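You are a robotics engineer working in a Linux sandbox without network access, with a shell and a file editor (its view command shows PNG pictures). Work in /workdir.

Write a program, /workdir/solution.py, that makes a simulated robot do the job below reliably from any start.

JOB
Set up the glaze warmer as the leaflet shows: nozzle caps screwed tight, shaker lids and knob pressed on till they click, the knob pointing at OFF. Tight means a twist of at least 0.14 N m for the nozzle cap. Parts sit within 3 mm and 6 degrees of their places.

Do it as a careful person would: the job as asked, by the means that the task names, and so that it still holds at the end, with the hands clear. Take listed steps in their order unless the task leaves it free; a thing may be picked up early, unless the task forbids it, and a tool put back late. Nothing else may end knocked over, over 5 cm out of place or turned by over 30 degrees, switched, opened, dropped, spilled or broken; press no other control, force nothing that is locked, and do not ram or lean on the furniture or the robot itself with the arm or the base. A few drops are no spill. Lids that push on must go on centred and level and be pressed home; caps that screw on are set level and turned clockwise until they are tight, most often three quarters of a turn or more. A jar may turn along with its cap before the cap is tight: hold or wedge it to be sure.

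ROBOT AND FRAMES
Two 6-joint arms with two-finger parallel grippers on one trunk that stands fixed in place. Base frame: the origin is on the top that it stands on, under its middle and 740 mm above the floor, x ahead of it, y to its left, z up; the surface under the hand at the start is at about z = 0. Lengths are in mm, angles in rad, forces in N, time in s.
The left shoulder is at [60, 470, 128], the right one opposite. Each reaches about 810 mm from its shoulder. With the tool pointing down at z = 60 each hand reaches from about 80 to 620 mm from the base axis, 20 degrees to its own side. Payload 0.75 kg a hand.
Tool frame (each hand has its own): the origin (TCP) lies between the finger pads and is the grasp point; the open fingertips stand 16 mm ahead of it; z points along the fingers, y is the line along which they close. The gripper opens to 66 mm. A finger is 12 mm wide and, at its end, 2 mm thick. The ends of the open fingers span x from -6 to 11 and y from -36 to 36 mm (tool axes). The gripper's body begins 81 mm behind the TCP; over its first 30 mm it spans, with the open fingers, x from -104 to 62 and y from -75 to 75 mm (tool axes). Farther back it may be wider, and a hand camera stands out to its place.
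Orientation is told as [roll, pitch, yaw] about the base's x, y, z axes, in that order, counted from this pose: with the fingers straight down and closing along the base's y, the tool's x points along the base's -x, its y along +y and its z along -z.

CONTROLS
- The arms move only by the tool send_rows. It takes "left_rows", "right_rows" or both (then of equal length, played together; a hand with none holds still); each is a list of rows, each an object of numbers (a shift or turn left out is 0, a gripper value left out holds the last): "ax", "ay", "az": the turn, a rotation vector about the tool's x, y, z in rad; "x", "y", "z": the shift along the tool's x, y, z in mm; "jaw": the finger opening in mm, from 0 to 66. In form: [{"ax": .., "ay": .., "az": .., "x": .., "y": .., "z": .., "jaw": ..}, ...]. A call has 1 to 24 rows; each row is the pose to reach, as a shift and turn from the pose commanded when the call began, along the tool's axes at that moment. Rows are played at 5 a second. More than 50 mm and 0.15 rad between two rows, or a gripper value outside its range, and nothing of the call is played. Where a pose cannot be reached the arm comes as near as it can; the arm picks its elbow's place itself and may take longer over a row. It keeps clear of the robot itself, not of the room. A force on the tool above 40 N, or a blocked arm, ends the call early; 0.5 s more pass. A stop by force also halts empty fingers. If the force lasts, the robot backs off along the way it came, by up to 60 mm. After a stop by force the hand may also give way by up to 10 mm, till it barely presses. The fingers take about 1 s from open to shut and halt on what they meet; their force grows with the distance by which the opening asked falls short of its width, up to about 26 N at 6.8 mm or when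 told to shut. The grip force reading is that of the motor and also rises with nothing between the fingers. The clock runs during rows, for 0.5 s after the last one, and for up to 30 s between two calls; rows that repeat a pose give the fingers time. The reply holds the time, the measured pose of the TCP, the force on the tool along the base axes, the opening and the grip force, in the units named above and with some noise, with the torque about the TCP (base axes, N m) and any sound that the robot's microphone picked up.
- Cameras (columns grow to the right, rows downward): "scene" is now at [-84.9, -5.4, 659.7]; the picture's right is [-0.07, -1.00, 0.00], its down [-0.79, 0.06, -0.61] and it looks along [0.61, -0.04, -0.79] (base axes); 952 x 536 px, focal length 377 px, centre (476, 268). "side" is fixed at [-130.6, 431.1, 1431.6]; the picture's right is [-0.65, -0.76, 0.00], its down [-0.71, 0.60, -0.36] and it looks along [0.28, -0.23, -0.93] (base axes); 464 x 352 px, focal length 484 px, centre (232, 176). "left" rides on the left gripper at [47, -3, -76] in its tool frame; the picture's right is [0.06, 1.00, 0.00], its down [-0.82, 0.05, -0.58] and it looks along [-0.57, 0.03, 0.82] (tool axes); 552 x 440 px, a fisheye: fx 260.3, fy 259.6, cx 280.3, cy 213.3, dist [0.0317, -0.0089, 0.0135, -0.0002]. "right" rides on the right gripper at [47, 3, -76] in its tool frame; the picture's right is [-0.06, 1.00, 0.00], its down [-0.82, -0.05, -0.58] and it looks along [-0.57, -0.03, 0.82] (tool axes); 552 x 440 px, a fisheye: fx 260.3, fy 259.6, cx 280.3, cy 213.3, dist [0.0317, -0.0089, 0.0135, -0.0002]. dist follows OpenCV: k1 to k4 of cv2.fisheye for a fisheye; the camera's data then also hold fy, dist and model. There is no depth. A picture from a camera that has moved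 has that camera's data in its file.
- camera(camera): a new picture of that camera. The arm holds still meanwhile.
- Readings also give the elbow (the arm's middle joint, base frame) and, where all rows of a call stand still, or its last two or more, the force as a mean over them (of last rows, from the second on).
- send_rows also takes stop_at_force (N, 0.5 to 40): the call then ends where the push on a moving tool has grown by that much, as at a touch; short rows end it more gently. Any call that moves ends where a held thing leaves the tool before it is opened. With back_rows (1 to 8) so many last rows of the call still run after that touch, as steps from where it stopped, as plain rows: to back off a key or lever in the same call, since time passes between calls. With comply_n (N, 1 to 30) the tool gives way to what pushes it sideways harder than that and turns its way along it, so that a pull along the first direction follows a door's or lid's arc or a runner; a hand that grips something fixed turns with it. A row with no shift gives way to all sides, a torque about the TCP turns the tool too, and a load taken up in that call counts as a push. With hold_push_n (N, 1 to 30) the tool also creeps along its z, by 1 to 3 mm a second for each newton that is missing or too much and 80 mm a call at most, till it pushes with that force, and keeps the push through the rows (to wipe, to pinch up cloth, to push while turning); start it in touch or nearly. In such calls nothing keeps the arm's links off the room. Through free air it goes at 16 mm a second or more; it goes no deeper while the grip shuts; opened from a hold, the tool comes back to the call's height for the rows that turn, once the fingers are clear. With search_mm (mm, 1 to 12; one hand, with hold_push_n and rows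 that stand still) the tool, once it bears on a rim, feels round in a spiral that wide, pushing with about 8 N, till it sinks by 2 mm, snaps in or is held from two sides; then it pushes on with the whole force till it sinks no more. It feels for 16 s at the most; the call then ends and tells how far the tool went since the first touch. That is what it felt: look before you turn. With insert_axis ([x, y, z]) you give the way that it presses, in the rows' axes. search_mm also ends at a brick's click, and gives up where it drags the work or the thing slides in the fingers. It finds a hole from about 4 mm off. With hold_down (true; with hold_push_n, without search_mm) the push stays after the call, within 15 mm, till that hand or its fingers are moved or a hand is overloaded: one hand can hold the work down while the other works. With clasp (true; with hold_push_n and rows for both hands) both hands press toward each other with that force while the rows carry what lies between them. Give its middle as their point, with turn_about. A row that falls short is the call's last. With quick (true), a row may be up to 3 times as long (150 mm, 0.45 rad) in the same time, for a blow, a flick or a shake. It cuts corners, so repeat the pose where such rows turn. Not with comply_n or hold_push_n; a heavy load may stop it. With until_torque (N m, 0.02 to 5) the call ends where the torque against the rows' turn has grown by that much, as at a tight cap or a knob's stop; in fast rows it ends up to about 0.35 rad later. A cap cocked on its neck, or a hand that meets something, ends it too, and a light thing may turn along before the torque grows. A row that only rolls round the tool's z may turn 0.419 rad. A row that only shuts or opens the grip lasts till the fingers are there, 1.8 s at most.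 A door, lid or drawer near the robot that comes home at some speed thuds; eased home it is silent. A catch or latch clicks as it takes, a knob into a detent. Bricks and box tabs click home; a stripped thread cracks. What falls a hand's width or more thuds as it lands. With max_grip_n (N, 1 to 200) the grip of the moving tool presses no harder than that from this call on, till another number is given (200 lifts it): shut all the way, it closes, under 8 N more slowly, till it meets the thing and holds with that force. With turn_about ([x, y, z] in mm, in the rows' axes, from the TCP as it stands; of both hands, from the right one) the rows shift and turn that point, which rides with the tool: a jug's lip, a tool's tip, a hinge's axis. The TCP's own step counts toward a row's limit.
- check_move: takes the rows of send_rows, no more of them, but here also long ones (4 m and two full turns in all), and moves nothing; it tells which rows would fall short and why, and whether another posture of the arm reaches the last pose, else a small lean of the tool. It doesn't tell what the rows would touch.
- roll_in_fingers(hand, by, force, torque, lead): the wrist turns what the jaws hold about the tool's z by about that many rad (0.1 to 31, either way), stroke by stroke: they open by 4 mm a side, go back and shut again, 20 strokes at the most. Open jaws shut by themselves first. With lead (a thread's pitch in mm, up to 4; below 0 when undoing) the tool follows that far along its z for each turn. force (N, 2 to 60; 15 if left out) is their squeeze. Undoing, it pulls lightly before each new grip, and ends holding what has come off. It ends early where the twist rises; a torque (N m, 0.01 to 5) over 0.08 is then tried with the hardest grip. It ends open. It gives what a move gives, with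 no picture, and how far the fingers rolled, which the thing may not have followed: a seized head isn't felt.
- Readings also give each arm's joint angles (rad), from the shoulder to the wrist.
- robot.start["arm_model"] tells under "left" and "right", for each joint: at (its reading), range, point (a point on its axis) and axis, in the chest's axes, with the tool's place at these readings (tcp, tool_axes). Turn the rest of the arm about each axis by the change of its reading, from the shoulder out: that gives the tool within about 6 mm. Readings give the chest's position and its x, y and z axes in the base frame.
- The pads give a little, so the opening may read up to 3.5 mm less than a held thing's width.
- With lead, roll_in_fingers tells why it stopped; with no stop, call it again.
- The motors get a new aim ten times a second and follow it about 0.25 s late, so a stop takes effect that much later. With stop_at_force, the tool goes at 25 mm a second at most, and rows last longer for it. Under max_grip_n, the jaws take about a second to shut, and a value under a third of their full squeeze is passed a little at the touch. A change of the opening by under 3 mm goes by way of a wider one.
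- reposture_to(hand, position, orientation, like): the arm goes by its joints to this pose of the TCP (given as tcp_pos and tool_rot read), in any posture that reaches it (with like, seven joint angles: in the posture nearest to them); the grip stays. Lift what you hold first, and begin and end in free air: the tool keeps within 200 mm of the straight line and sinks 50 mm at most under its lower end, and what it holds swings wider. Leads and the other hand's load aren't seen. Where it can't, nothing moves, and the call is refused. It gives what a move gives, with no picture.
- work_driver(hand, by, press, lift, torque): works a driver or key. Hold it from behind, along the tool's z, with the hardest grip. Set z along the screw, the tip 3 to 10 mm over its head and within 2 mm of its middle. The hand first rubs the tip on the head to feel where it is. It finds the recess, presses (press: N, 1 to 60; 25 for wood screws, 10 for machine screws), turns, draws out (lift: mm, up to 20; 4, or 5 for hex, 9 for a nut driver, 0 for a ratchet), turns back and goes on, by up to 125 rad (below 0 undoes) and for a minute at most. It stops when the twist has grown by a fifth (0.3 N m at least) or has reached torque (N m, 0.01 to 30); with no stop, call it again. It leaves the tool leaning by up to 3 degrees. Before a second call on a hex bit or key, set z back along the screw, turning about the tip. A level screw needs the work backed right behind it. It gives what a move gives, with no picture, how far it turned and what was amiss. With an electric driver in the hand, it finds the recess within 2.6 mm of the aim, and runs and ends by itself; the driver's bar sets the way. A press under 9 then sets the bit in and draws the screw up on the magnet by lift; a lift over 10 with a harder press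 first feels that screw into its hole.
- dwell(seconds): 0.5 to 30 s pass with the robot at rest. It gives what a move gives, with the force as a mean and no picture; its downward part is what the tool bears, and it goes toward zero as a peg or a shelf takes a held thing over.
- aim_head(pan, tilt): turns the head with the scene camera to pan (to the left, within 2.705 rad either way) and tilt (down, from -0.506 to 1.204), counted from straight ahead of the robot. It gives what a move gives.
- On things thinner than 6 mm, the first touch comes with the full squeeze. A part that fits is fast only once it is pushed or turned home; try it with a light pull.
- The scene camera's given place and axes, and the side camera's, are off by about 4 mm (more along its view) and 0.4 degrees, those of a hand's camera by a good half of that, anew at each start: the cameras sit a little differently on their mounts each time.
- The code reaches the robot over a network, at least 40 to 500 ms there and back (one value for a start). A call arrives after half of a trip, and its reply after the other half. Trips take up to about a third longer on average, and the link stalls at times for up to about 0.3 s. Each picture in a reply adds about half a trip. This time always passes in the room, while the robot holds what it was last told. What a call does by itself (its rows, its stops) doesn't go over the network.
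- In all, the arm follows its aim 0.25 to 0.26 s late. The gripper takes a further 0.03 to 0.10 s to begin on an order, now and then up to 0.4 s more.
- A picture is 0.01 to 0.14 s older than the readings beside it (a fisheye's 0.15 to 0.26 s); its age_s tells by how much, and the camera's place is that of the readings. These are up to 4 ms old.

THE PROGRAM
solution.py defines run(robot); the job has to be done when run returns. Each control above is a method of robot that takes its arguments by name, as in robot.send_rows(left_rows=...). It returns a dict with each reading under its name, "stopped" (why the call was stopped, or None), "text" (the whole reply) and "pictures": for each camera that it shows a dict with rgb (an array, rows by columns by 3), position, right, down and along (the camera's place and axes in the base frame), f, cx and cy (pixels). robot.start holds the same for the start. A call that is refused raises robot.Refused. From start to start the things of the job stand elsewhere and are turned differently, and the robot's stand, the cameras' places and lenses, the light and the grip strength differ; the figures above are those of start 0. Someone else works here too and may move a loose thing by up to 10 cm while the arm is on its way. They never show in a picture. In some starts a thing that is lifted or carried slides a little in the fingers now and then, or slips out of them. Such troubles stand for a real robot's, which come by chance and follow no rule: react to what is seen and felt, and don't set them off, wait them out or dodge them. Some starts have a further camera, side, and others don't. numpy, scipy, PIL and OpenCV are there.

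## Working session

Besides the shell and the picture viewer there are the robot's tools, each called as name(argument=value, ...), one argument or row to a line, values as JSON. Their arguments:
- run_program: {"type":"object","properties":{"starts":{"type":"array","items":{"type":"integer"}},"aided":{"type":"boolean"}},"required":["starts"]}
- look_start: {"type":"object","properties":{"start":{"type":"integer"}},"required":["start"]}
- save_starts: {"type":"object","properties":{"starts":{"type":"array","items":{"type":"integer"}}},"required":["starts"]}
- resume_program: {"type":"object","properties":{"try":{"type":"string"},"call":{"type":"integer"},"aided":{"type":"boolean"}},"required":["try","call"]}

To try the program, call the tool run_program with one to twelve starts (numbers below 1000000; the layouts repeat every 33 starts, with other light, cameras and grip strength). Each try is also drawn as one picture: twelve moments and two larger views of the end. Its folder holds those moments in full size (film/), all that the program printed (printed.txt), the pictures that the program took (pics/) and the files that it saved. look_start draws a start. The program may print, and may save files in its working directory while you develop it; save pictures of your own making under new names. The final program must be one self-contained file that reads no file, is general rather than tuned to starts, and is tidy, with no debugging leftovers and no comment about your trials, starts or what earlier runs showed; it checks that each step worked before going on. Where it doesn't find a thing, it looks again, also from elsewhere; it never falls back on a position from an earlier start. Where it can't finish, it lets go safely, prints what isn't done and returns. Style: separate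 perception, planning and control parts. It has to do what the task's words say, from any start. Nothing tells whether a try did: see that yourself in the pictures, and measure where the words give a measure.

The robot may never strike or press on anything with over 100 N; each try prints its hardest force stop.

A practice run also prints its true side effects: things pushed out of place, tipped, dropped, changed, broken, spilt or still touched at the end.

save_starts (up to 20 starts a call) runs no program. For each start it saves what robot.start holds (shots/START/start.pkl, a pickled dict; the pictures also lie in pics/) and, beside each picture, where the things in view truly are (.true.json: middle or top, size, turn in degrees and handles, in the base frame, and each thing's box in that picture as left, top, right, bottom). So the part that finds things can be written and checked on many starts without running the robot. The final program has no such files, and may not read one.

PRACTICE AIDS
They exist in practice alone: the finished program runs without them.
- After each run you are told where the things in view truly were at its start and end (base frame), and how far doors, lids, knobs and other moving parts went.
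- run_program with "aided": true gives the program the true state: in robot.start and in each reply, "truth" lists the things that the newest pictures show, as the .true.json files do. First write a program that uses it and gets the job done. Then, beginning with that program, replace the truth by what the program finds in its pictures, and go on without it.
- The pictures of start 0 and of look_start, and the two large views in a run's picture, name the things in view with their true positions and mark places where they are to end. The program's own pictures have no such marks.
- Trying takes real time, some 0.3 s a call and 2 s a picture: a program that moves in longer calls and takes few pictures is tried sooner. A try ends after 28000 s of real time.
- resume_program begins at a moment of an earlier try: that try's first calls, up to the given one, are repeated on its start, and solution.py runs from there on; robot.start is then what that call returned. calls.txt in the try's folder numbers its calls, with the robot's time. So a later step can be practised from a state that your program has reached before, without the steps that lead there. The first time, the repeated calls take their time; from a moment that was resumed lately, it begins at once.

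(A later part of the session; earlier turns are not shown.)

```bash
cd /workdir; cat src/e_search.py
```

```text
# ======================================================================================
# Perception: finding things in pictures
# ======================================================================================

RANDOM = np.random.default_rng(1)
SEARCH_AREA = lattice(np.arange(-60, 760, 4), np.arange(-800, 800, 4), [0])


def edge_directions(picture, *blurs):
    """Per pixel, how clearly an edge runs there, as a vector at twice the angle of its normal."""
    image = cv2.GaussianBlur(picture.contrast, (0, 0), 0.7)
    across, down = (cv2.Sobel(image, -1, *order) / (8 * image[..., :1]) for order in ((1, 0), (0, 1)))
    a, b, c = ((first * second).sum(2) for first, second in ((across, across), (across, down), (down, down)))
    energy = a + c
    strength = picture.valid / (0.5 * energy + cv2.GaussianBlur(energy, (0, 0), 2.5) + (0.5 * EDGE_SLOPE) ** 2)
    sharp = np.dstack([(a - c) * strength, 2 * b * strength])
    return [cv2.GaussianBlur(sharp, (0, 0), blur) * np.float32(np.hypot(blur, 1.2) / 2) for blur in blurs]


def doubled(normals):
    """Unit vectors at twice the angle."""
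    across, down = normals[..., 0], normals[..., 1]
    return np.stack([across ** 2 - down ** 2, 2 * across * down], axis=-1)


def best_twist(picture, bodies, scenery, doubt):
    """The twist of a camera, within `doubt`, after which the bodies' contours best run along edges."""
    contours = [Contour(picture, body, scenery, 150 if body.kind is WARMER else 20 + 100 // len(bodies)) for body in bodies]
    contours = [contour for contour in contours if len(contour)]
    if not contours:
        return np.zeros(6)
    points = np.vstack([carry(contour.body.pose, contour.points) for contour in contours]) - picture.eye
    weights = np.concatenate([contour.extent for contour in contours])
    wanted = doubled(np.vstack([contour.normals for contour in contours])) * weights[:, None] / (weights.sum() + 100)
    directions, root = edge_directions(picture, 2.5)[0], np.linalg.cholesky(doubt)
    draws = 1.3 * RANDOM.normal(size=(1000, 6)) * RANDOM.choice([0.4, 1], (1000, 1))
    for width in (0.35, 0.2, 0.1, 0):
        twists = draws @ root.T
        moved = np.float32(points - twists[:, None, 3:]) @ np.float32(turn(twists[:, :3]) @ picture.pose[:3, :3])
        scores = (sample(directions, picture.image_of(moved)) * wanted).sum((1, 2)) - 0.001 * (draws ** 2).sum(1)
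        draws = np.repeat(draws[np.argsort(-scores)[:15]], 15, axis=0) + width * RANDOM.normal(size=(225, 6))
    return root @ draws[0]


class Aspects:
    """How a kind of thing looks from all round: sample points of its skin and of its contours."""
    HEIGHTS, ANGLES = np.linspace(-0.995, 0.995, 200), 2.399963 * np.arange(200)
    DIRECTIONS = np.c_[np.sqrt(1 - HEIGHTS ** 2) * np.cos(ANGLES), np.sqrt(1 - HEIGHTS ** 2) * np.sin(ANGLES), HEIGHTS]

    def __init__(self, kind):
        self.kind, self.body = kind, Body(kind.solids, np.eye(4))
        shape = len(self.DIRECTIONS), int(30 + kind.radius * 0.6)
        self.skin, self.edges, self.tangents = np.zeros((3, *shape, 3), np.float32)
        self.materials, self.areas = np.zeros(shape, int), np.zeros(shape[0])

    def toward(self, eyes):
        """The numbers of the aspects that are seen from these places in the thing's frame."""
        numbers = ((eyes - self.kind.centre) @ self.DIRECTIONS.T).argmax(1)
        for number in np.unique(numbers[self.areas[numbers] == 0]):
            self._draw(number)
        return numbers

    def _draw(self, number):
        kind, direction, count = self.kind, self.DIRECTIONS[number], self.skin.shape[1]
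        eye = kind.centre + direction * (200 + kind.radius * 1.5)
        screen = kind.radius * (2 * (np.outer(np.arange(12 * count), [0.754878, 0.569840]) % 1) - 1)
        rays = unit(kind.centre + screen @ turn(swing(Z, direction))[:, :2].T - eye)
        points, spans = self.body.outline(eye)
        sight = unit(points - eye)
        aside = unit(cross(sight, spans))
        depth, materials = cast([self.body], eye, np.r_[rays, sight, unit(points + aside - eye), unit(points - aside - eye)])
        hits = np.flatnonzero(materials[:len(rays)] >= 0)
        chosen = np.resize(hits, count)
        self.skin[number], self.materials[number] = eye + rays[chosen] * depth[chosen, None], materials[chosen]
        self.areas[number] = 4 * kind.radius ** 2 * len(hits) / len(rays)
        _, left, right = materials[len(rays):].reshape(3, -1)
        shown = depth[len(rays):len(rays) + len(points)] > length(points - eye) - 1.5
        extent = np.cumsum(shown * length(cross(sight, spans)) * np.where(left == right, 0.3, 1))
        chosen = np.searchsorted(extent, (np.arange(count) + 0.5) * extent[-1] / count)
        self.edges[number], self.tangents[number] = points[chosen], unit(spans[chosen])


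aspects_of = functools.cache(Aspects)


class Evidence:
    """What a picture shows beyond the bodies that are accounted for."""

    def __init__(self, picture, bodies, elsewhere=UNKNOWN):
        self.picture = picture
        columns, rows = (np.arange(0.5, size, 2) for size in picture.size)
        self.rays = picture.rays(lattice(rows, columns)[:, ::-1])
        self.depth = np.full((len(rows), len(columns)), np.inf)
        self.materials = np.full(self.depth.shape, elsewhere)
        self.directions = edge_directions(picture, 3.5, 2, 1)
        self.account_for(bodies)

    def account_for(self, bodies):
        depth, materials = (image.reshape(self.depth.shape) for image in cast(bodies, self.picture.eye, self.rays))
        nearer = depth < self.depth
        self.depth[nearer], self.materials[nearer] = depth[nearer], materials[nearer]
        self.expected = np.full(self.picture.valid.shape, -9, np.float32)
        for material in np.unique(self.materials):
            zone = cv2.resize(cv2.dilate(np.uint8(self.materials == material), disc(1)), tuple(self.picture.size)) > 0
            self.expected[zone] = np.maximum(self.expected[zone], PALETTE.log[self.picture.colours[zone], material])

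    def odds(self, material):
        """Per pixel, the log odds that it shows this material instead of what is expected."""
        return np.clip(PALETTE.log[self.picture.colours, material] - self.expected, -3, 3) * self.picture.valid

    def heat(self, material, places):
        """The log odds for a material round each place, and whether the place is in view."""
        _, row, column, seen = self._spots(carry(inverse(self.picture.pose), places).astype(np.float32))
        return np.array([seen * cv2.blur(np.maximum(self.odds(material), -1), (5, 5))[row, column], seen])

    def weigh(self, kind, poses, sharpness):
        """For each pose: the weight of what is in view of the thing, and times that weight the mean
        log odds of its colours and the mean strength of its edges."""
        picture, aspects, result = self.picture, aspects_of(kind), np.zeros((3, len(poses)))
        middles = picture.project(carry(poses, kind.centre))
        near = np.flatnonzero(np.all((middles > -kind.radius) & (middles < picture.size + kind.radius), axis=1))
        if not len(near):
            return result
        local = (inverse(picture.pose) @ poses[near]).astype(np.float32)
        numbers = aspects.toward(-np.einsum("nij,ni->nj", local[:, :3, :3], local[:, :3, 3]))
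        points = carry(local, aspects.skin[numbers])
        _, row, column, seen = self._spots(points)
        odds = PALETTE.log[picture.colours[row, column], aspects.materials[numbers]] - self.expected[row, column]
        size = aspects.areas[numbers] * picture.focal[0] / np.maximum(length(points[:, 0]), 100)
        result[:2, near] = size * seen.mean(1), size * (seen * np.clip(odds, -3, 3)).mean(1)
        pixels, _, _, seen = self._spots(carry(local, aspects.edges[numbers]))
        along = unit(picture.image_of(carry(local, aspects.edges[numbers] + aspects.tangents[numbers])) - pixels)
        strength = -(sample(self.directions[sharpness], pixels) * doubled(along)).sum(-1)
        result[2, near] = result[0, near] * (seen * np.maximum(strength, -0.1)).sum(1) / (seen.sum(1) + 2)
        return result

    def overflow(self, contour):
        """The share of a silhouette beyond which the thing's colour goes on, unaccounted for."""
        piece, side = np.nonzero(contour.materials < 0)
        beyond = contour.pixels[piece] + contour.normals[piece] * (9 * side - 4.5)[:, None]
        odds = PALETTE.log[nearest(self.picture.colours, beyond), contour.body.kind.colour] - nearest(self.expected, beyond)
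        return np.sum((odds > 1.5) & self.picture.shows(beyond)) / (len(piece) + 1)

    def _spots(self, points):
        """Where points of the camera's frame show, and whether they are in plain view."""
        picture = self.picture
        pixels = picture.image_of(points)
        column, row = (np.clip(pixels[..., k] + 0.5, 0, picture.size[k] - 1).astype(int) for k in range(2))
        inside = (column > 0) & (row > 0) & (column < picture.size[0] - 1) & (row < picture.size[1] - 1)
        return pixels, row, column, inside & picture.valid[row, column] & (length(points) < self.depth[row // 2, column // 2] + 5)


@dataclass(eq=False)
class Sighting:
    """A thing as it may lie: how much of the pictures it explains, how well its colours suit on
    average, and the share of its contours that lie on edges."""
    thing: Thing
    score: float
    suits: float
    support: float

    @property
    def merit(self):
        return self.score * self.support ** 3

    def reaches(self, standard):
        return self.suits > 0 and self.support + 0.08 * min(self.suits - 2, 0) > standard


class Search:
    """Finds things in a set of pictures by trying poses and comparing colours, then edges."""

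    def __init__(self, world, views):
        self.world, self.views = world, views

    def _scores(self, kind, poses, sharpness=2):
        weight, colours, edges = sum(view.weigh(kind, poses, sharpness) for view in self.views)
        return np.maximum(colours + 0.3 * weight, 0) * (0.05 + np.maximum(edges, 0) / (weight + 50)) ** (1 + sharpness / 2)

    def _likely_places(self, kind, count, near, within):
        """Places above the table at which the pictures agree on the kind's colour, unaccounted for."""
        places = SEARCH_AREA[length((SEARCH_AREA - near)[:, :2]) < within]
        heights = {round(self.world.lowered(kind, pose(rest, -1e4 * X))[2] @ np.r_[kind.centre, 1], -1) for rest in kind.rests}
        places = np.vstack([places + (self.world.ground(places) + height)[:, None] * Z for height in heights])
        heat, weight = sum(view.heat(kind.colour, places) for view in self.views)
        weights = np.maximum(heat / (weight + 0.7) - 0.15, 0) ** 2
        if not weights.any():
            return places[:0]
        cells = np.unique(places[:, :2] // (2 * kind.radius) @ [1, 1000], return_inverse=True)[1]
        weights = weights / (np.bincount(cells, weights)[cells] + 3) ** 0.7
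        return places[RANDOM.choice(len(places), count, p=weights / weights.sum())] + RANDOM.normal(size=(count, 3)) * 2

    def _scattered(self, kind, places):
        """Random resting poses with some part of the thing at each place; on a step, most lean downhill."""
        rests = np.array(kind.rests)[RANDOM.integers(len(kind.rests), size=len(places))]
        rotations = about(2, RANDOM.uniform(-np.pi, np.pi, len(places))) @ rests
        anchors = (RANDOM.choice(kind.outside, len(places)) - kind.centre) * RANDOM.random((len(places), 1))
        middles = places - np.einsum("nij,nj->ni", rotations, anchors)
        points = carry(pose(rotations), kind.outside[:32] - kind.centre)
        ground = self.world.ground(points + middles[:, None])
        uphill = unit(np.einsum("ni,nij->nj", ground - ground.mean(1, keepdims=True), points) * [1, 1, 0])
        angles = np.maximum(RANDOM.uniform(-0.4, 1, (len(places), 1)), 0) * 17 / kind.radius
        rotations = turn(cross(uphill, Z) * angles) @ rotations
        return self.world.lowered(kind, pose(rotations, middles - rotations @ kind.centre))

    def _jittered(self, kind, poses, width):
        widths = width * RANDOM.choice([0.4, 1, 2.5], (len(poses), 1))
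        turns = RANDOM.normal(size=(len(poses), 3)) * widths * min(0.5, 15 / kind.radius)
        turns[RANDOM.random(len(poses)) < 0.6, :2] = 0
        turns[RANDOM.random(len(poses)) < 0.1] = np.pi * Z
        rotations = turn(turns) @ poses[:, :3, :3]
        middles = carry(poses, kind.centre) + RANDOM.normal(size=turns.shape) * widths * (2.5 + 0.07 * kind.radius)
        return self.world.lowered(kind, pose(rotations, middles - rotations @ kind.centre))

    def _climb(self, kind, crowds):
        """The best pose near each crowd of poses, with its score."""
        for sharpness, width, keep in ((0, 1, 10), (0, 0.8, 8), (1, 0.5, 6), (1, 0.3, 4), (2, 0.15, 3), (2, 0, 1)):
            scores = self._scores(kind, crowds.reshape(-1, 4, 4), sharpness).reshape(crowds.shape[:2])
            best = crowds[np.arange(len(crowds))[:, None], np.argsort(-scores, axis=1)[:, :keep]]
            young = np.repeat(best, 14, axis=1)
            crowds = np.concatenate([best, self._jittered(kind, young.reshape(-1, 4, 4), width).reshape(young.shape)], 1)
        return crowds[:, 0], scores.max(1)

    def sightings(self, kind, count, near, within):
        """The likeliest poses of such a thing at up to `count` places."""
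        places = self._likely_places(kind, 3000 if within > 200 else 1500, near, within)
        if not len(places):
            return []
        poses = self._scattered(kind, places)
        middles, scores, crowds = carry(poses, kind.centre), self._scores(kind, poses, 0), []
        least = 0.1 * scores.max()
        while len(crowds) < count * len(kind.rests) and scores.max() > least:
            first = scores.argmax()
            close = np.flatnonzero((length(middles - middles[first]) < min(1.2 * kind.radius, 45))
                                   & (poses[:, 2, :3] @ poses[first, 2, :3] > 0.8))
            best = poses[np.resize(close[np.argsort(-scores[close])], 12)]
            crowds.append(np.r_[best, self._jittered(kind, np.repeat(best, 10, axis=0), 1)])
            scores[close] = 0
        if not crowds:
            return []
        poses, scores = self._climb(kind, np.array(crowds))
        return [self.examine(kind, poses[k]) for k in np.argsort(-scores)[:count] if scores[k] > 0.15 * scores.max()]

    def examine(self, kind, place):
        """Fits a thing to the edges from about this pose on, both lying flat and propped up."""
        flat, propped = Thing(kind, self.world.nearest_rest(kind, place)), Thing(kind, place)
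        propped.doubt = spread(12 * DEG, 8)
        self._fit(propped, (3, 2, 1.2), [(propped, self._touching)])
        rest = self.world.nearest_rest(kind, propped.pose)
        flat.pose = max(flat.pose, rest, key=lambda choice: self._scores(kind, choice[None], 1)[0])
        flat.doubt = spread([0.1 * DEG, 0.1 * DEG, 12 * DEG], [8, 8, 0.15])
        self._fit(flat, (3, 2, 1.2))
        flat, propped = self.rate(flat), self.rate(propped)
        slant = length(twist_between(rest, propped.thing.pose)[:3])
        on_step = np.ptp(self.world.ground(carry(propped.thing.pose, kind.outside))) > 0
        propped.support -= (0.02 if on_step else 0.06 + 0.2 * slant) + 0.5 * max(slant - 0.75, 0)
        return propped if propped.support > flat.support else flat

    def _touching(self, thing):
        points = carry(thing.pose, thing.kind.outside)
        gaps = points[:, 2] - self.world.ground(points)
        return np.r_[cross(points[gaps.argmin()] - thing.pose[:3, 3], Z), Z] / 1.5, gaps.min() / 1.5

    def _views_of(self, thing):
        points = carry(thing.pose, thing.kind.outside)
        return [view for view in self.views if view.picture.shows(view.picture.project(points)).mean() > 0.25]

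    def _fit(self, thing, blurs, ties=()):
        fit([(view.picture, thing) for view in self._views_of(thing)], [thing], self.world.scenery(), blurs, ties)

    def rate(self, thing):
        total, weight = 0.0, 10.0
        for view in self._views_of(thing):
            contour = Contour(view.picture, thing, self.world.scenery())
            if len(contour):
                total += contour.extent.sum() * (contour.support() - 0.5 * view.overflow(contour))
                weight += contour.extent.sum()
        return self.rescored(Sighting(thing, 0, 0, total / weight))

    def rescored(self, sighting):
        thing = sighting.thing
        weight, score, _ = sum(view.weigh(thing.kind, thing.pose[None], 2)[:, 0] for view in self.views)
        return Sighting(thing, score, score / (weight + 20), sighting.support)

    def is_free(self, thing):
        """Whether no known thing takes up the same room."""
        return all(min(box_distance(carry(inverse(a.pose) @ b.pose, b.kind.outside), box).min() for box in a.kind.bounds) > -6
                   for other in self.world.standing() if not other.seated for a, b in ((thing, other), (other, thing)))

    def find(self, parts, standard, near, within):
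        """Gives missing parts the poses that explain the pictures best, the clearest first."""
        waiting = [part for part in parts if not part.known]
        kinds = [part.kind for part in waiting]
        rivals = [sighting for kind in dict.fromkeys(kinds)
                  for sighting in self.sightings(kind, kinds.count(kind) + 3, near, within)]
        while True:
            rivals = [rival for rival in rivals if rival.reaches(standard) and rival.thing.kind in kinds and self.is_free(rival.thing)]
            if not rivals:
                return
            best = max(rivals, key=lambda rival: rival.merit)
            part = waiting.pop(kinds.index(best.thing.kind))
            kinds.remove(part.kind)
            part.pose, part.known = best.thing.pose, True
            part.doubt = 2 * best.thing.doubt + spread([0, 0, 1 * DEG], [1, 1, 0])
            for view in self.views:
                view.account_for([part])
            rivals = [self.rescored(rival) for rival in rivals if rival is not best]


def find_warmer(world, picture):
    """Finds the warmer with its board, and the leaflet, in a picture of the scene."""
    view = Evidence(picture, [world.robot], TABLE)
    wood = np.flatnonzero((view.odds(WOOD)[::2, ::2].ravel() > 2) & (view.rays[:, 2] < -0.5))
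    if len(wood) < 500:
        return False
    middle = np.median(picture.eye - view.rays[wood] * picture.eye[2] / view.rays[wood, 2:], axis=0)
    draws = np.r_[middle[0] - 50, middle[1], 0] + RANDOM.normal(size=(1500, 3)) * [40, 90, 0.15]
    for width in (1, 0.5, 0.25, 0.12, 0):
        poses = pose(about(2, draws[:, 2]), draws * [1, 1, 0])
        best = np.argsort(-view.weigh(WARMER, poses, 0)[1])[:10]
        draws = np.repeat(draws[best], 20, axis=0) + width * RANDOM.normal(size=(200, 3)) * [12, 12, 0.03]
    warmer = world.warmer
    warmer.pose, warmer.doubt = poses[best[0]], spread([1e-4, 1e-4, 0.015], [10, 10, 0.01])
    arm = lever(picture.eye - warmer.pose[:3, 3])
    twist = best_twist(picture, [warmer], [], arm @ warmer.doubt @ arm.T)
    warmer.pose = picture.pose @ inverse(twisted(picture.pose, twist)) @ warmer.pose
    fit([(picture, warmer)], [picture, warmer], [], (4, 3, 2, 1.4, 1))
    warmer.pose = pose(about(2, heading(warmer.pose[:3, 0])), warmer.pose[:3, 3] * [1, 1, 0])
    warmer.doubt = spread(1e-4, 1e-2)
    warmer.known = Contour(picture, warmer).support() > 0.3
    if warmer.known:
        find_leaflet(world, picture)
    return warmer.known


def find_leaflet(world, picture):
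    leaflet, directions = world.leaflet, edge_directions(picture, 2)[0]
    leaflet.pose, leaflet.known = world.warmer.pose @ LEAFLET_POSE, True
    contour = Contour(picture, leaflet, [world.warmer], 100)
    poses = twisted(leaflet.pose, RANDOM.normal(size=(4000, 6)) * [0, 0, 0.03, 10, 30, 0])
    scores = sample(directions, picture.project(carry(poses, contour.points))) * doubled(contour.normals)
    leaflet.pose, leaflet.doubt = poses[scores.sum((1, 2)).argmax()], spread([1e-4, 1e-4, 0.02], [6, 6, 0.01])
    fit([(picture, leaflet)], [leaflet], [world.warmer], (3, 2, 1.2))
```

```bash
cd /workdir; cat src/i_job.py
```

```text
# ======================================================================================
# Control: handling parts under the hand's camera
# ======================================================================================

class Worker:
    """One arm at work: it gets about, and takes, fits, fastens and leaves parts."""
    TIGHT = 0.2         # N m
    CAP_SQUEEZE = 21    # N

    def __init__(self, arm, eyes):
        self.arm, self.hand, self.eyes, self.world = arm, arm.hand, eyes, eyes.world

    # ---- getting about

    def travel(self, joints, jaw=None):
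        path = route(self.world, self.hand, joints, max(self.hand.gap, jaw or 0))
        if path is None:
            raise Setback(f"the {self.hand.name} arm finds no free way")
        #D note(' route', self.hand.name, 'gap %.1f' % Room(self.world, self.hand).least_gap(path[len(path)//4:1+3*len(path)//4], self.hand.gap).min(), 'top %.0f' % self.hand.chain.forward(path)[:, 2, 3].max())
        self.arm.move(path, jaw=jaw)

    def slide(self, *tools, **options):
        """Goes through tool poses on straight lines."""
        legs = itertools.pairwise([self.hand.tool, *tools])
        self.arm.move(*(straight(self.hand, start, end)[1:] for start, end in legs), **options)

    def steer(self, tool, pivot, tolerance, tries=3):
        """Brings the tool to a pose from above, till its point `pivot` is within `tolerance` sideways."""
        hand, point = self.hand, pose(position=pivot)
        start, goal = (within_reach(hand, shifted(tool, height * Z), pivot) for height in (6, 0))
        for _ in range(tries):
            miss = twist_between(hand.tool @ point, hand.tool_at(goal) @ point)
            #D note('  steer', miss/UN)
            if length(miss[3:5]) < tolerance and abs(miss[5]) < 1.5 and length(miss[:3]) < 1.5 * DEG * tolerance:
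                return
            self.arm.run_up(start, goal)

    def unfold(self):
        """Leaves the starting pose upward and swings out of the head camera's view."""
        waist, *_, wrist = self.hand.joints
        self.arm.move([np.r_[waist, RAISED, wrist], np.r_[0, RAISED, 0], PARKED], jaw=FULL_GAP)

    def park(self):
        if abs(self.hand.joints - PARKED).max() > 0.1:
            self.travel(PARKED)

    def look(self, focus=()):
        self.eyes.look(self.hand, focus)
        if self.world.warmer.support < 0.3:
            raise Setback("the warmer isn't seen where it was")
        for part in focus:
            if part.seated and part.support < 0.35:
                part.seated = False
                raise Setback(f"the {part.kind.name} isn't seen in its place")

    def views(self, targets, distance):
        """Pictures of those of the targets that this arm can get a view of."""
        pictures = []
        for target in targets:
            joints = viewpoint(self.world, self.hand, target, distance)
            if joints is not None:
                with contextlib.suppress(Setback):
                    self.travel(joints, None if self.hand.load else FULL_GAP)
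                    pictures.append(self.eyes.look(self.hand))
        self.park()
        return pictures

    # ---- taking and leaving parts

    def locate(self, part):
        """The part's pose as seen now, which must be near the one expected."""
        expected = part.pose
        self.look([part])
        part.pose = nearest_spin(part.kind, part.pose, expected)
        change = twist_between(expected, part.pose)
        if not part.known or length(change[:3]) > 15 * DEG or length(change[3:]) > 12:
            raise Setback(f"the {part.kind.name} isn't where it was")
        return part.pose

    def take(self, part, grip, force=200):
        room, tool = Room(self.world, self.hand, without=[part]), part.pose @ grip.pose
        self.travel(within_reach(self.hand, stand_off(room, tool, 65)), best_opening(room, tool, grip.width))
        self.slide(self.locate(part) @ grip.pose @ pose(position=-0.5 * Z), speed=20)
        self.steer(self.locate(part) @ grip.pose, PINCH, 1.5, tries=2)
        self.seize(part, grip.width, force)

    def seize(self, part, width, force=200):
        seen = inverse(self.hand.tool) @ part.pose
        self.arm.grip(0, force)
        #D note(' gap', self.hand.gap, width)
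        if not max(width - 5.5, EMPTY_GAP) < self.hand.gap < width + 2.5:
            self.let_go(part, width)
            raise Setback(f"the fingers missed the {part.kind.name}")
        self.hand.take_hold(part, seen)

    def let_go(self, part, width):
        """Opens the fingers round a part and draws them back."""
        room = Room(self.world, self.hand, without=[part])
        self.arm.grip(best_opening(room, self.hand.tool, width))
        self.hand.load = None
        self.slide(stand_off(room, self.hand.tool, 55), speed=20)

    def bring(self, transfer, height):
        """Carries the load to some height above where it is to be left, and returns that pose."""
        hand, stop = self.hand, transfer.stop
        place = nearest_spin(hand.load.kind, stop.pose if stop.arrival is None else stop.arrival, transfer.release @ hand.hold)
        self.travel(within_reach(hand, shifted(place, height * Z) @ inverse(hand.hold), hand.hold[:3, 3]))
        return place

    def set_down(self, transfer):
        hand, part = self.hand, self.hand.load
        place = self.bring(transfer, 20)
        self.look()
        self.steer(shifted(place, 3 * Z) @ inverse(hand.hold), hand.hold[:3, 3], 2, tries=1)
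        self.slide(shifted(hand.tool, (place[2, 3] - 1 - (hand.tool @ hand.hold)[2, 3]) * Z), speed=5, free=False)
        part.pose = self.world.nearest_rest(part.kind, hand.tool @ hand.hold)
        part.doubt = spread([0.1 * DEG, 0.1 * DEG, 3 * DEG], [3, 3, 0.15])
        self.let_go(part, hand.gap)
        self.look([part])

    # ---- putting parts into their seats

    def watch(self, seat):
        """The load's pose as seen now."""
        hand, before = self.hand, self.hand.seized
        self.look([] if seat.host.kind in (WARMER, INSERT) else [seat.host])
        if hand.load.support < 0.3:
            raise Setback(f"the {seat.kind.name} isn't seen in the fingers")
        if length(twist_between(before, hand.seized)[:3]) > 10 * DEG:
            raise Setback(f"the {seat.kind.name} has slid in the fingers")
        return hand.tool @ hand.hold

    def mount(self, seat, transfer):
        """Puts the load into its seat.  A long part that is partly in goes on from there, at first."""
        like = self.hand.tool @ self.hand.hold
        gates = [gate for gate in seat.gates if seat.kind.squat or seat.tries > 3 or not seat.is_past(gate, like)]
        if gates == seat.gates:
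            like = self.bring(transfer, seat.depth + 25)
        self.watch(seat)
        for gate in gates:
            self.enter(seat, gate, like)
        if seat.kind in PRESSED:
            self.press_home(seat)
        elif seat.kind is not CAP:
            self.sink(seat, like)

    def has_lodged(self, seat):
        """Whether the load has clicked on or is so deep in its seat that it had better be let go than pulled at."""
        hand = self.hand
        deep = not seat.kind.squat and seat.is_past(seat.gates[-1], hand.tool @ hand.hold)
        return deep or self.arm.drives.clicks > 0

    def enter(self, seat, gate, like):
        """Tries the load into an opening, lightly, and each time a little more aside, till it is seen inside."""
        hand = self.hand
        for attempt in range(8):
            offset = np.r_[DEG * np.sin(1.9 * attempt) * Z, 0.55 * np.sqrt(attempt) * about(2, 2.4 * attempt)[0]]
            for last in (False, True):
                poses = gate.way_in(seat.kind, twisted(seat.nearest(like), offset), hand.chain.shoulder)
                self.steer(poses[0] @ inverse(hand.hold), hand.hold[:3, 3], 0.7 if gate.across else 0.4, 3 if last else 1)
                if last:
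                    start = pose(poses[0][:3, :3], np.r_[poses[0][:2, 3], (hand.tool @ hand.hold)[2, 3]])
                    #D note('  aimed', twist_between(hand.tool @ hand.hold, poses[0])/UN)
                    self.slide(*(poses[1:] @ inverse(start) @ hand.tool), speed=10 if gate.across else 5, free=False)
                place = self.watch(seat)
            heights = seat.foot_heights(place) - gate.height
            #D note(' PECK', seat.label, attempt, '%.1f %.1f' % (heights.min(), heights.max()))
            if seat.is_past(gate, place) or self.arm.drives.clicks > 0:
                return
            self.slide(shifted(hand.tool, (8 - heights.min()) * Z), speed=8, free=False)
        raise Setback(f"the {seat.kind.name} doesn't go in")

    def sink(self, seat, like):
        """Lowers the load to the bottom of its seat in short steps, easing off where it sticks."""
        hand = self.hand
        for _ in range(3):
            path = straight(hand, hand.tool, shifted(seat.nearest(like), -1.5 * Z) @ inverse(hand.hold))[1:]
            for piece in np.array_split(path, (len(path) + 1) // 2):
                self.arm.move(piece, speed=8, free=False)
                if hand.tool[2, 3] - hand.tool_at(piece[-1])[2, 3] > 5:
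                    break
            if seat.foot_heights(self.watch(seat)).max() < 2 + seat.kind.radius / 50:
                return
            self.slide(shifted(hand.tool, 4 * Z), speed=8, free=False)
        raise Setback(f"the {seat.kind.name} sticks on its way in")

    # ---- fastening

    def press_home(self, seat):
        """Presses the load on, ever harder, till it clicks.  The push is kept, lest the hand pull it off."""
        hand = self.hand
        home = within_reach(hand, shifted(hand.tool, -seat.foot_heights(hand.tool @ hand.hold).mean() * Z))
        for force in (10, 16, 22, 28):
            self.arm.press(home, force)
            #D note(' press', force, self.arm.drives.clicks, seat.foot_heights(hand.tool @ hand.hold).mean().round(1), DEV.last[hand.name + '_force'])
            if self.arm.drives.clicks > 0:
                return
        raise Setback(f"the {seat.label} doesn't click")

    def screw(self, seat):
        """Turns the held cap clockwise till it is tight.  If it binds before it has run down its thread,
        it may be cocked and is turned back first."""
        twists, thread = [], 3 * np.pi
        for _ in range(24):
            self.watch(seat)
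            path, angle = self.round_cap(seat, 1.5)
            if angle < 0.2:
                self.wind_back(seat)
            elif self.binds(seat, path, twists):
                if seat.turned > thread or seat.foot_heights(self.watch(seat)).mean() < -3.5:
                    self.arm.move(self.round_cap(seat, 0.1)[0], speed=30, free=False)
                    #D note(' TIGHT %.2f %.2f' % (seat.turned, self.hand.twist))
                    return
                path, angle = self.round_cap(seat, -1.5)
                self.arm.move(path, speed=30, free=False)
                seat.turned, thread = seat.turned + angle, 1.5 * np.pi
        raise Setback(f"the {seat.label} doesn't get tight")

    def round_cap(self, seat, angle):
        """Postures that turn the held cap about its bottle's neck, and the angle that they cover."""
        hand, place, cap = self.hand, seat.pose, self.hand.tool @ self.hand.hold
        upright = shifted(nearest_spin(CAP, place, cap), (cap[2, 3] - place[2, 3]) * Z)
        return turning(hand, upright @ inverse(hand.hold), place[:3, 3], angle, sink=1.4 * max(angle, 0))

    def binds(self, seat, path, twists):
        """Turns along a path in short strokes, till the twist exceeds the earlier ones by a tight cap's."""
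        hand = self.hand
        for stroke in np.array_split(path[1:], (len(path) + 1) // 3):
            before = hand.tool
            self.arm.move(stroke, speed=30, free=False)
            seat.turned -= twist_between(before, hand.tool)[2]
            twists.append(hand.twist)
            #D note(' TURN %.2f %.2f gap %.1f h %.1f' % (seat.turned, hand.twist, hand.gap, seat.foot_heights(hand.tool @ hand.hold).mean()))
            if hand.twist > self.TIGHT + np.clip(np.median(twists), 0.06, 0.15):
                return True
        return False

    def wind_back(self, seat):
        """Opens the fingers, turns the wrist back round the cap, and takes a new grip."""
        hand, cap, width = self.hand, self.hand.load, self.hand.gap + 1
        cap.pose, cap.doubt, cap.seated = hand.tool @ hand.hold, snug(CAP), True
        path, _ = turning(hand, shifted(hand.tool, 2 * Z), cap.pose[:3, 3], -5.6)
        self.arm.grip(width + 18)
        hand.load = None
        self.arm.move(path)
        like = hand.tool @ hand.hold
        self.steer(nearest_spin(CAP, self.locate(cap), like) @ inverse(hand.hold), PINCH, 1.0, tries=2)
        self.seize(cap, width, self.CAP_SQUEEZE)


# ======================================================================================
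# The job
# ======================================================================================

class Job:
    """Works through the leaflet's steps."""
    TRIES = 9

    def __init__(self, robot):
        self.world = World(robot.start)
        self.drives = Drives(robot, self.world)
        self.eyes = Eyes(self.drives.call, self.world)
        self.workers = {hand: Worker(arm, self.eyes) for hand, arm in self.drives.arms.items()}
        self.seats = seats_of(self.world)

    def overview(self):
        for worker in self.workers.values():
            worker.park()
        for pan, tilt in ((0.0, 1.02), (0.25, 0.9), (-0.25, 0.9)):
            self.drives.call("aim_head", pan=pan, tilt=tilt)
            picture = self.eyes.overview()
            if picture:
                return picture
        raise Setback("the warmer isn't to be seen")

    def survey(self, scatter=0):
        """Looks over the whole table with all cameras for the parts that are missing."""
        pictures = [self.overview()]
        for hand, worker in self.workers.items():
            side = [1, -hand.chain.sense, 1]
            targets = np.r_[carry(self.world.warmer.pose, np.multiply([(-60, 140, 0), (140, 170, 0), (170, 400, 0)], side)),
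                            np.multiply([(210, 380, 0)], side)]
            pictures += worker.views(targets + scatter * RANDOM.normal(size=targets.shape) * [1, 1, 0], 330)
        self.eyes.search(pictures, self.world.parts)
        #D for p in self.world.parts: note('found', p.kind.name, p.known, p.centre, '%.0f' % (tilt_of(p.pose)/DEG))

    def find(self, kind):
        """A loose part of this kind.  If none is known, it is sought where it was last seen, then everywhere."""
        parts = [part for part in self.world.parts if part.kind is kind and not part.seated]
        if not any(part.known for part in parts):
            place, pictures = parts[0].centre * [1, 1, 0], [self.overview()]
            for hand, worker in self.workers.items():
                if 150 < length(place - hand.chain.shoulder) < 620 and place[0] > 50:
                    pictures += worker.views([place], 280)
            self.eyes.search(pictures, parts, place, 250)
        if not any(part.known for part in parts):
            self.survey(scatter=40)
        part = max(parts, key=lambda part: (self.world.holder(part) is not None, part.known, part.centre[1]))
        if not part.known:
            raise Setback(f"the {kind.name} isn't to be seen")
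        return part

    def inspect(self, seat):
        """Looks whether a part that was last seen at a seat sits in it."""
        middle = carry(seat.pose, seat.kind.centre)
        for part, (hand, worker) in itertools.product(self.world.parts, self.workers.items()):
            near = length((part.centre - middle)[:2]) < 25
            if part.kind is seat.kind and near and not (part.seated or seat.part or self.world.holder(part)):
                joints = viewpoint(self.world, hand, middle, 170 + seat.kind.radius / 2)
                if joints is not None:
                    self.workers[self.world.other(hand)].park()
                    worker.travel(joints, FULL_GAP)
                    self.confirm(hand, seat, part)

    def confirm(self, hand, seat, part):
        """Gives the seat its part if the hand's camera sees it there."""
        part.pose, part.known, part.seated = seat.home, True, True
        seat.part = part if self.eyes.confirm(hand, part) else None
        #D note('SEATED' if seat.part else 'NOT SEATED', seat.label)

    def fetch(self, part, seat):
        """Has a part in one hand so that it can go to the seat, after what stop-overs that takes."""
        goal = seat.stop()
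        for _ in range(5):
            planner, held = Planner(self.world, part, whim=max(seat.tries - 2, 0)), self.world.holder(part)
            transfer = planner.onward(goal) if held else planner.transfer(goal)
            if transfer is None:
                break
            #D note('PLAN', part.kind.name, transfer.hand.name, 'final' if transfer.stop is goal else transfer.stop.pose[:3, 3], 'cost %.1f' % transfer.cost, 'lean %.0f %.0f' % (180-tilt_of(part.pose @ transfer.grip.pose)/DEG, 180-tilt_of(transfer.release)/DEG), part.centre)
            self.workers[self.world.other(transfer.hand)].park()
            if not held:
                self.workers[transfer.hand].take(part, transfer.grip)
            if transfer.stop is goal:
                return transfer
            self.workers[transfer.hand].set_down(transfer)
            if not part.known:
                raise Setback(f"the {part.kind.name} isn't where it was set down")
        raise Setback(f"there is no way to bring the {part.kind.name}")

    def fill(self, seat):
        transfer = self.fetch(self.find(seat.kind), seat)
        worker = self.workers[transfer.hand]
        self.drives.clicks, seat.fast, seat.turned = 0, False, 0.0
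        try:
            worker.mount(seat, transfer)
        except Setback:
            #D note('PRINT in mount', traceback.format_exc().splitlines()[-1][:130])
            if not worker.has_lodged(seat):
                raise
        self.leave(worker, seat)

    def tighten(self, seat):
        hand, grip = screwing_grip(self.world, seat.part)
        if hand is None:
            raise Setback(f"no hand can turn the {seat.label}")
        #D note('PLAN', seat.label, hand.name, 'final', 'cost 0', 'lean %.0f' % (180-tilt_of(grip.pose)/DEG))
        worker = self.workers[hand]
        self.workers[self.world.other(hand)].park()
        worker.take(seat.part, grip, worker.CAP_SQUEEZE)
        try:
            worker.screw(seat)
            seat.fast = True
        finally:
            if hand.load:
                self.leave(worker, seat)

    def leave(self, worker, seat):
        """Lets go of a part in its seat and checks that it sits there."""
        hand, part = worker.hand, worker.hand.load
        if seat.kind is CAP:
            seat.sunk = np.clip(-seat.foot_heights(hand.tool @ hand.hold).mean(), 0, 6)
        part.pose = seat.home
        self.persist(functools.partial(worker.let_go, part, hand.gap), 3)
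        seat.fast |= seat.kind in PRESSED and self.drives.clicks > 0
        self.confirm(hand, seat, part)
        if seat.part is None:
            raise Setback(f"the {seat.label} doesn't sit in its place")

    def complete(self, seat):
        """Takes a seat from whatever state it is in to done."""
        if self.world.warmer.support < 0.3:
            self.survey()
        self.put_down_loads(keep=seat.kind if seat.tries % 4 else None)
        self.inspect(seat)
        if seat.part and seat.kind in PRESSED and not seat.fast:
            seat.part.seated, seat.part = False, None
        if seat.part is None:
            self.fill(seat)
        if seat.kind is CAP and not seat.fast:
            self.tighten(seat)

    def put_down_loads(self, keep=None):
        """Sets down what the hands hold, but for a part of the kind `keep` that is well seen."""
        for hand, worker in self.workers.items():
            if hand.load and (hand.load.kind is not keep or hand.load.support < 0.3):
                transfer = Planner(self.world, hand.load).onward()
                if transfer is None:
                    raise Setback(f"there is no place for the {hand.load.kind.name}")
                self.workers[self.world.other(hand)].park()
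                worker.set_down(transfer)

    def take_stock(self):
        """After a setback: what has left the fingers is missing, and what has left its seat is loose."""
        for hand in self.workers:
            part = hand.load
            if part and hand.gap < EMPTY_GAP:
                part.pose, part.known, hand.load = hand.tool @ hand.hold, False, None
        for seat in self.seats:
            if seat.part and not seat.part.seated:
                seat.part = None

    def persist(self, step, tries=1):
        """Takes a step, again after each setback, and tells whether it got through."""
        for _ in range(tries):
            try:
                step()
                return True
            except Setback as setback:
                print(str(setback)[:110])
                self.take_stock()
        return False

    def next_seat(self):
        """The first seat in the leaflet's order that is still to be done and can be, or None."""
        return next((seat for seat in self.seats if not seat.done and seat.tries < self.TRIES
                     #D and wanted(seat)
                     and (seat.host is self.world.warmer or seat.host.seated)), None)

    def run(self):
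        for worker in self.workers.values():
            self.persist(worker.unfold, 2)
        if self.persist(self.survey, 2):
            for seat in iter(self.next_seat, None):
                seat.tries += 1
                self.persist(functools.partial(self.complete, seat))
        self.persist(self.put_down_loads, 3)
        for worker in self.workers.values():
            self.persist(worker.park, 3)
        undone = [seat.label for seat in self.seats if not seat.done]
        print("Not done: " + ", ".join(undone) if undone else "The glaze warmer is set up.")


def run(robot):
    Job(robot).run()
```

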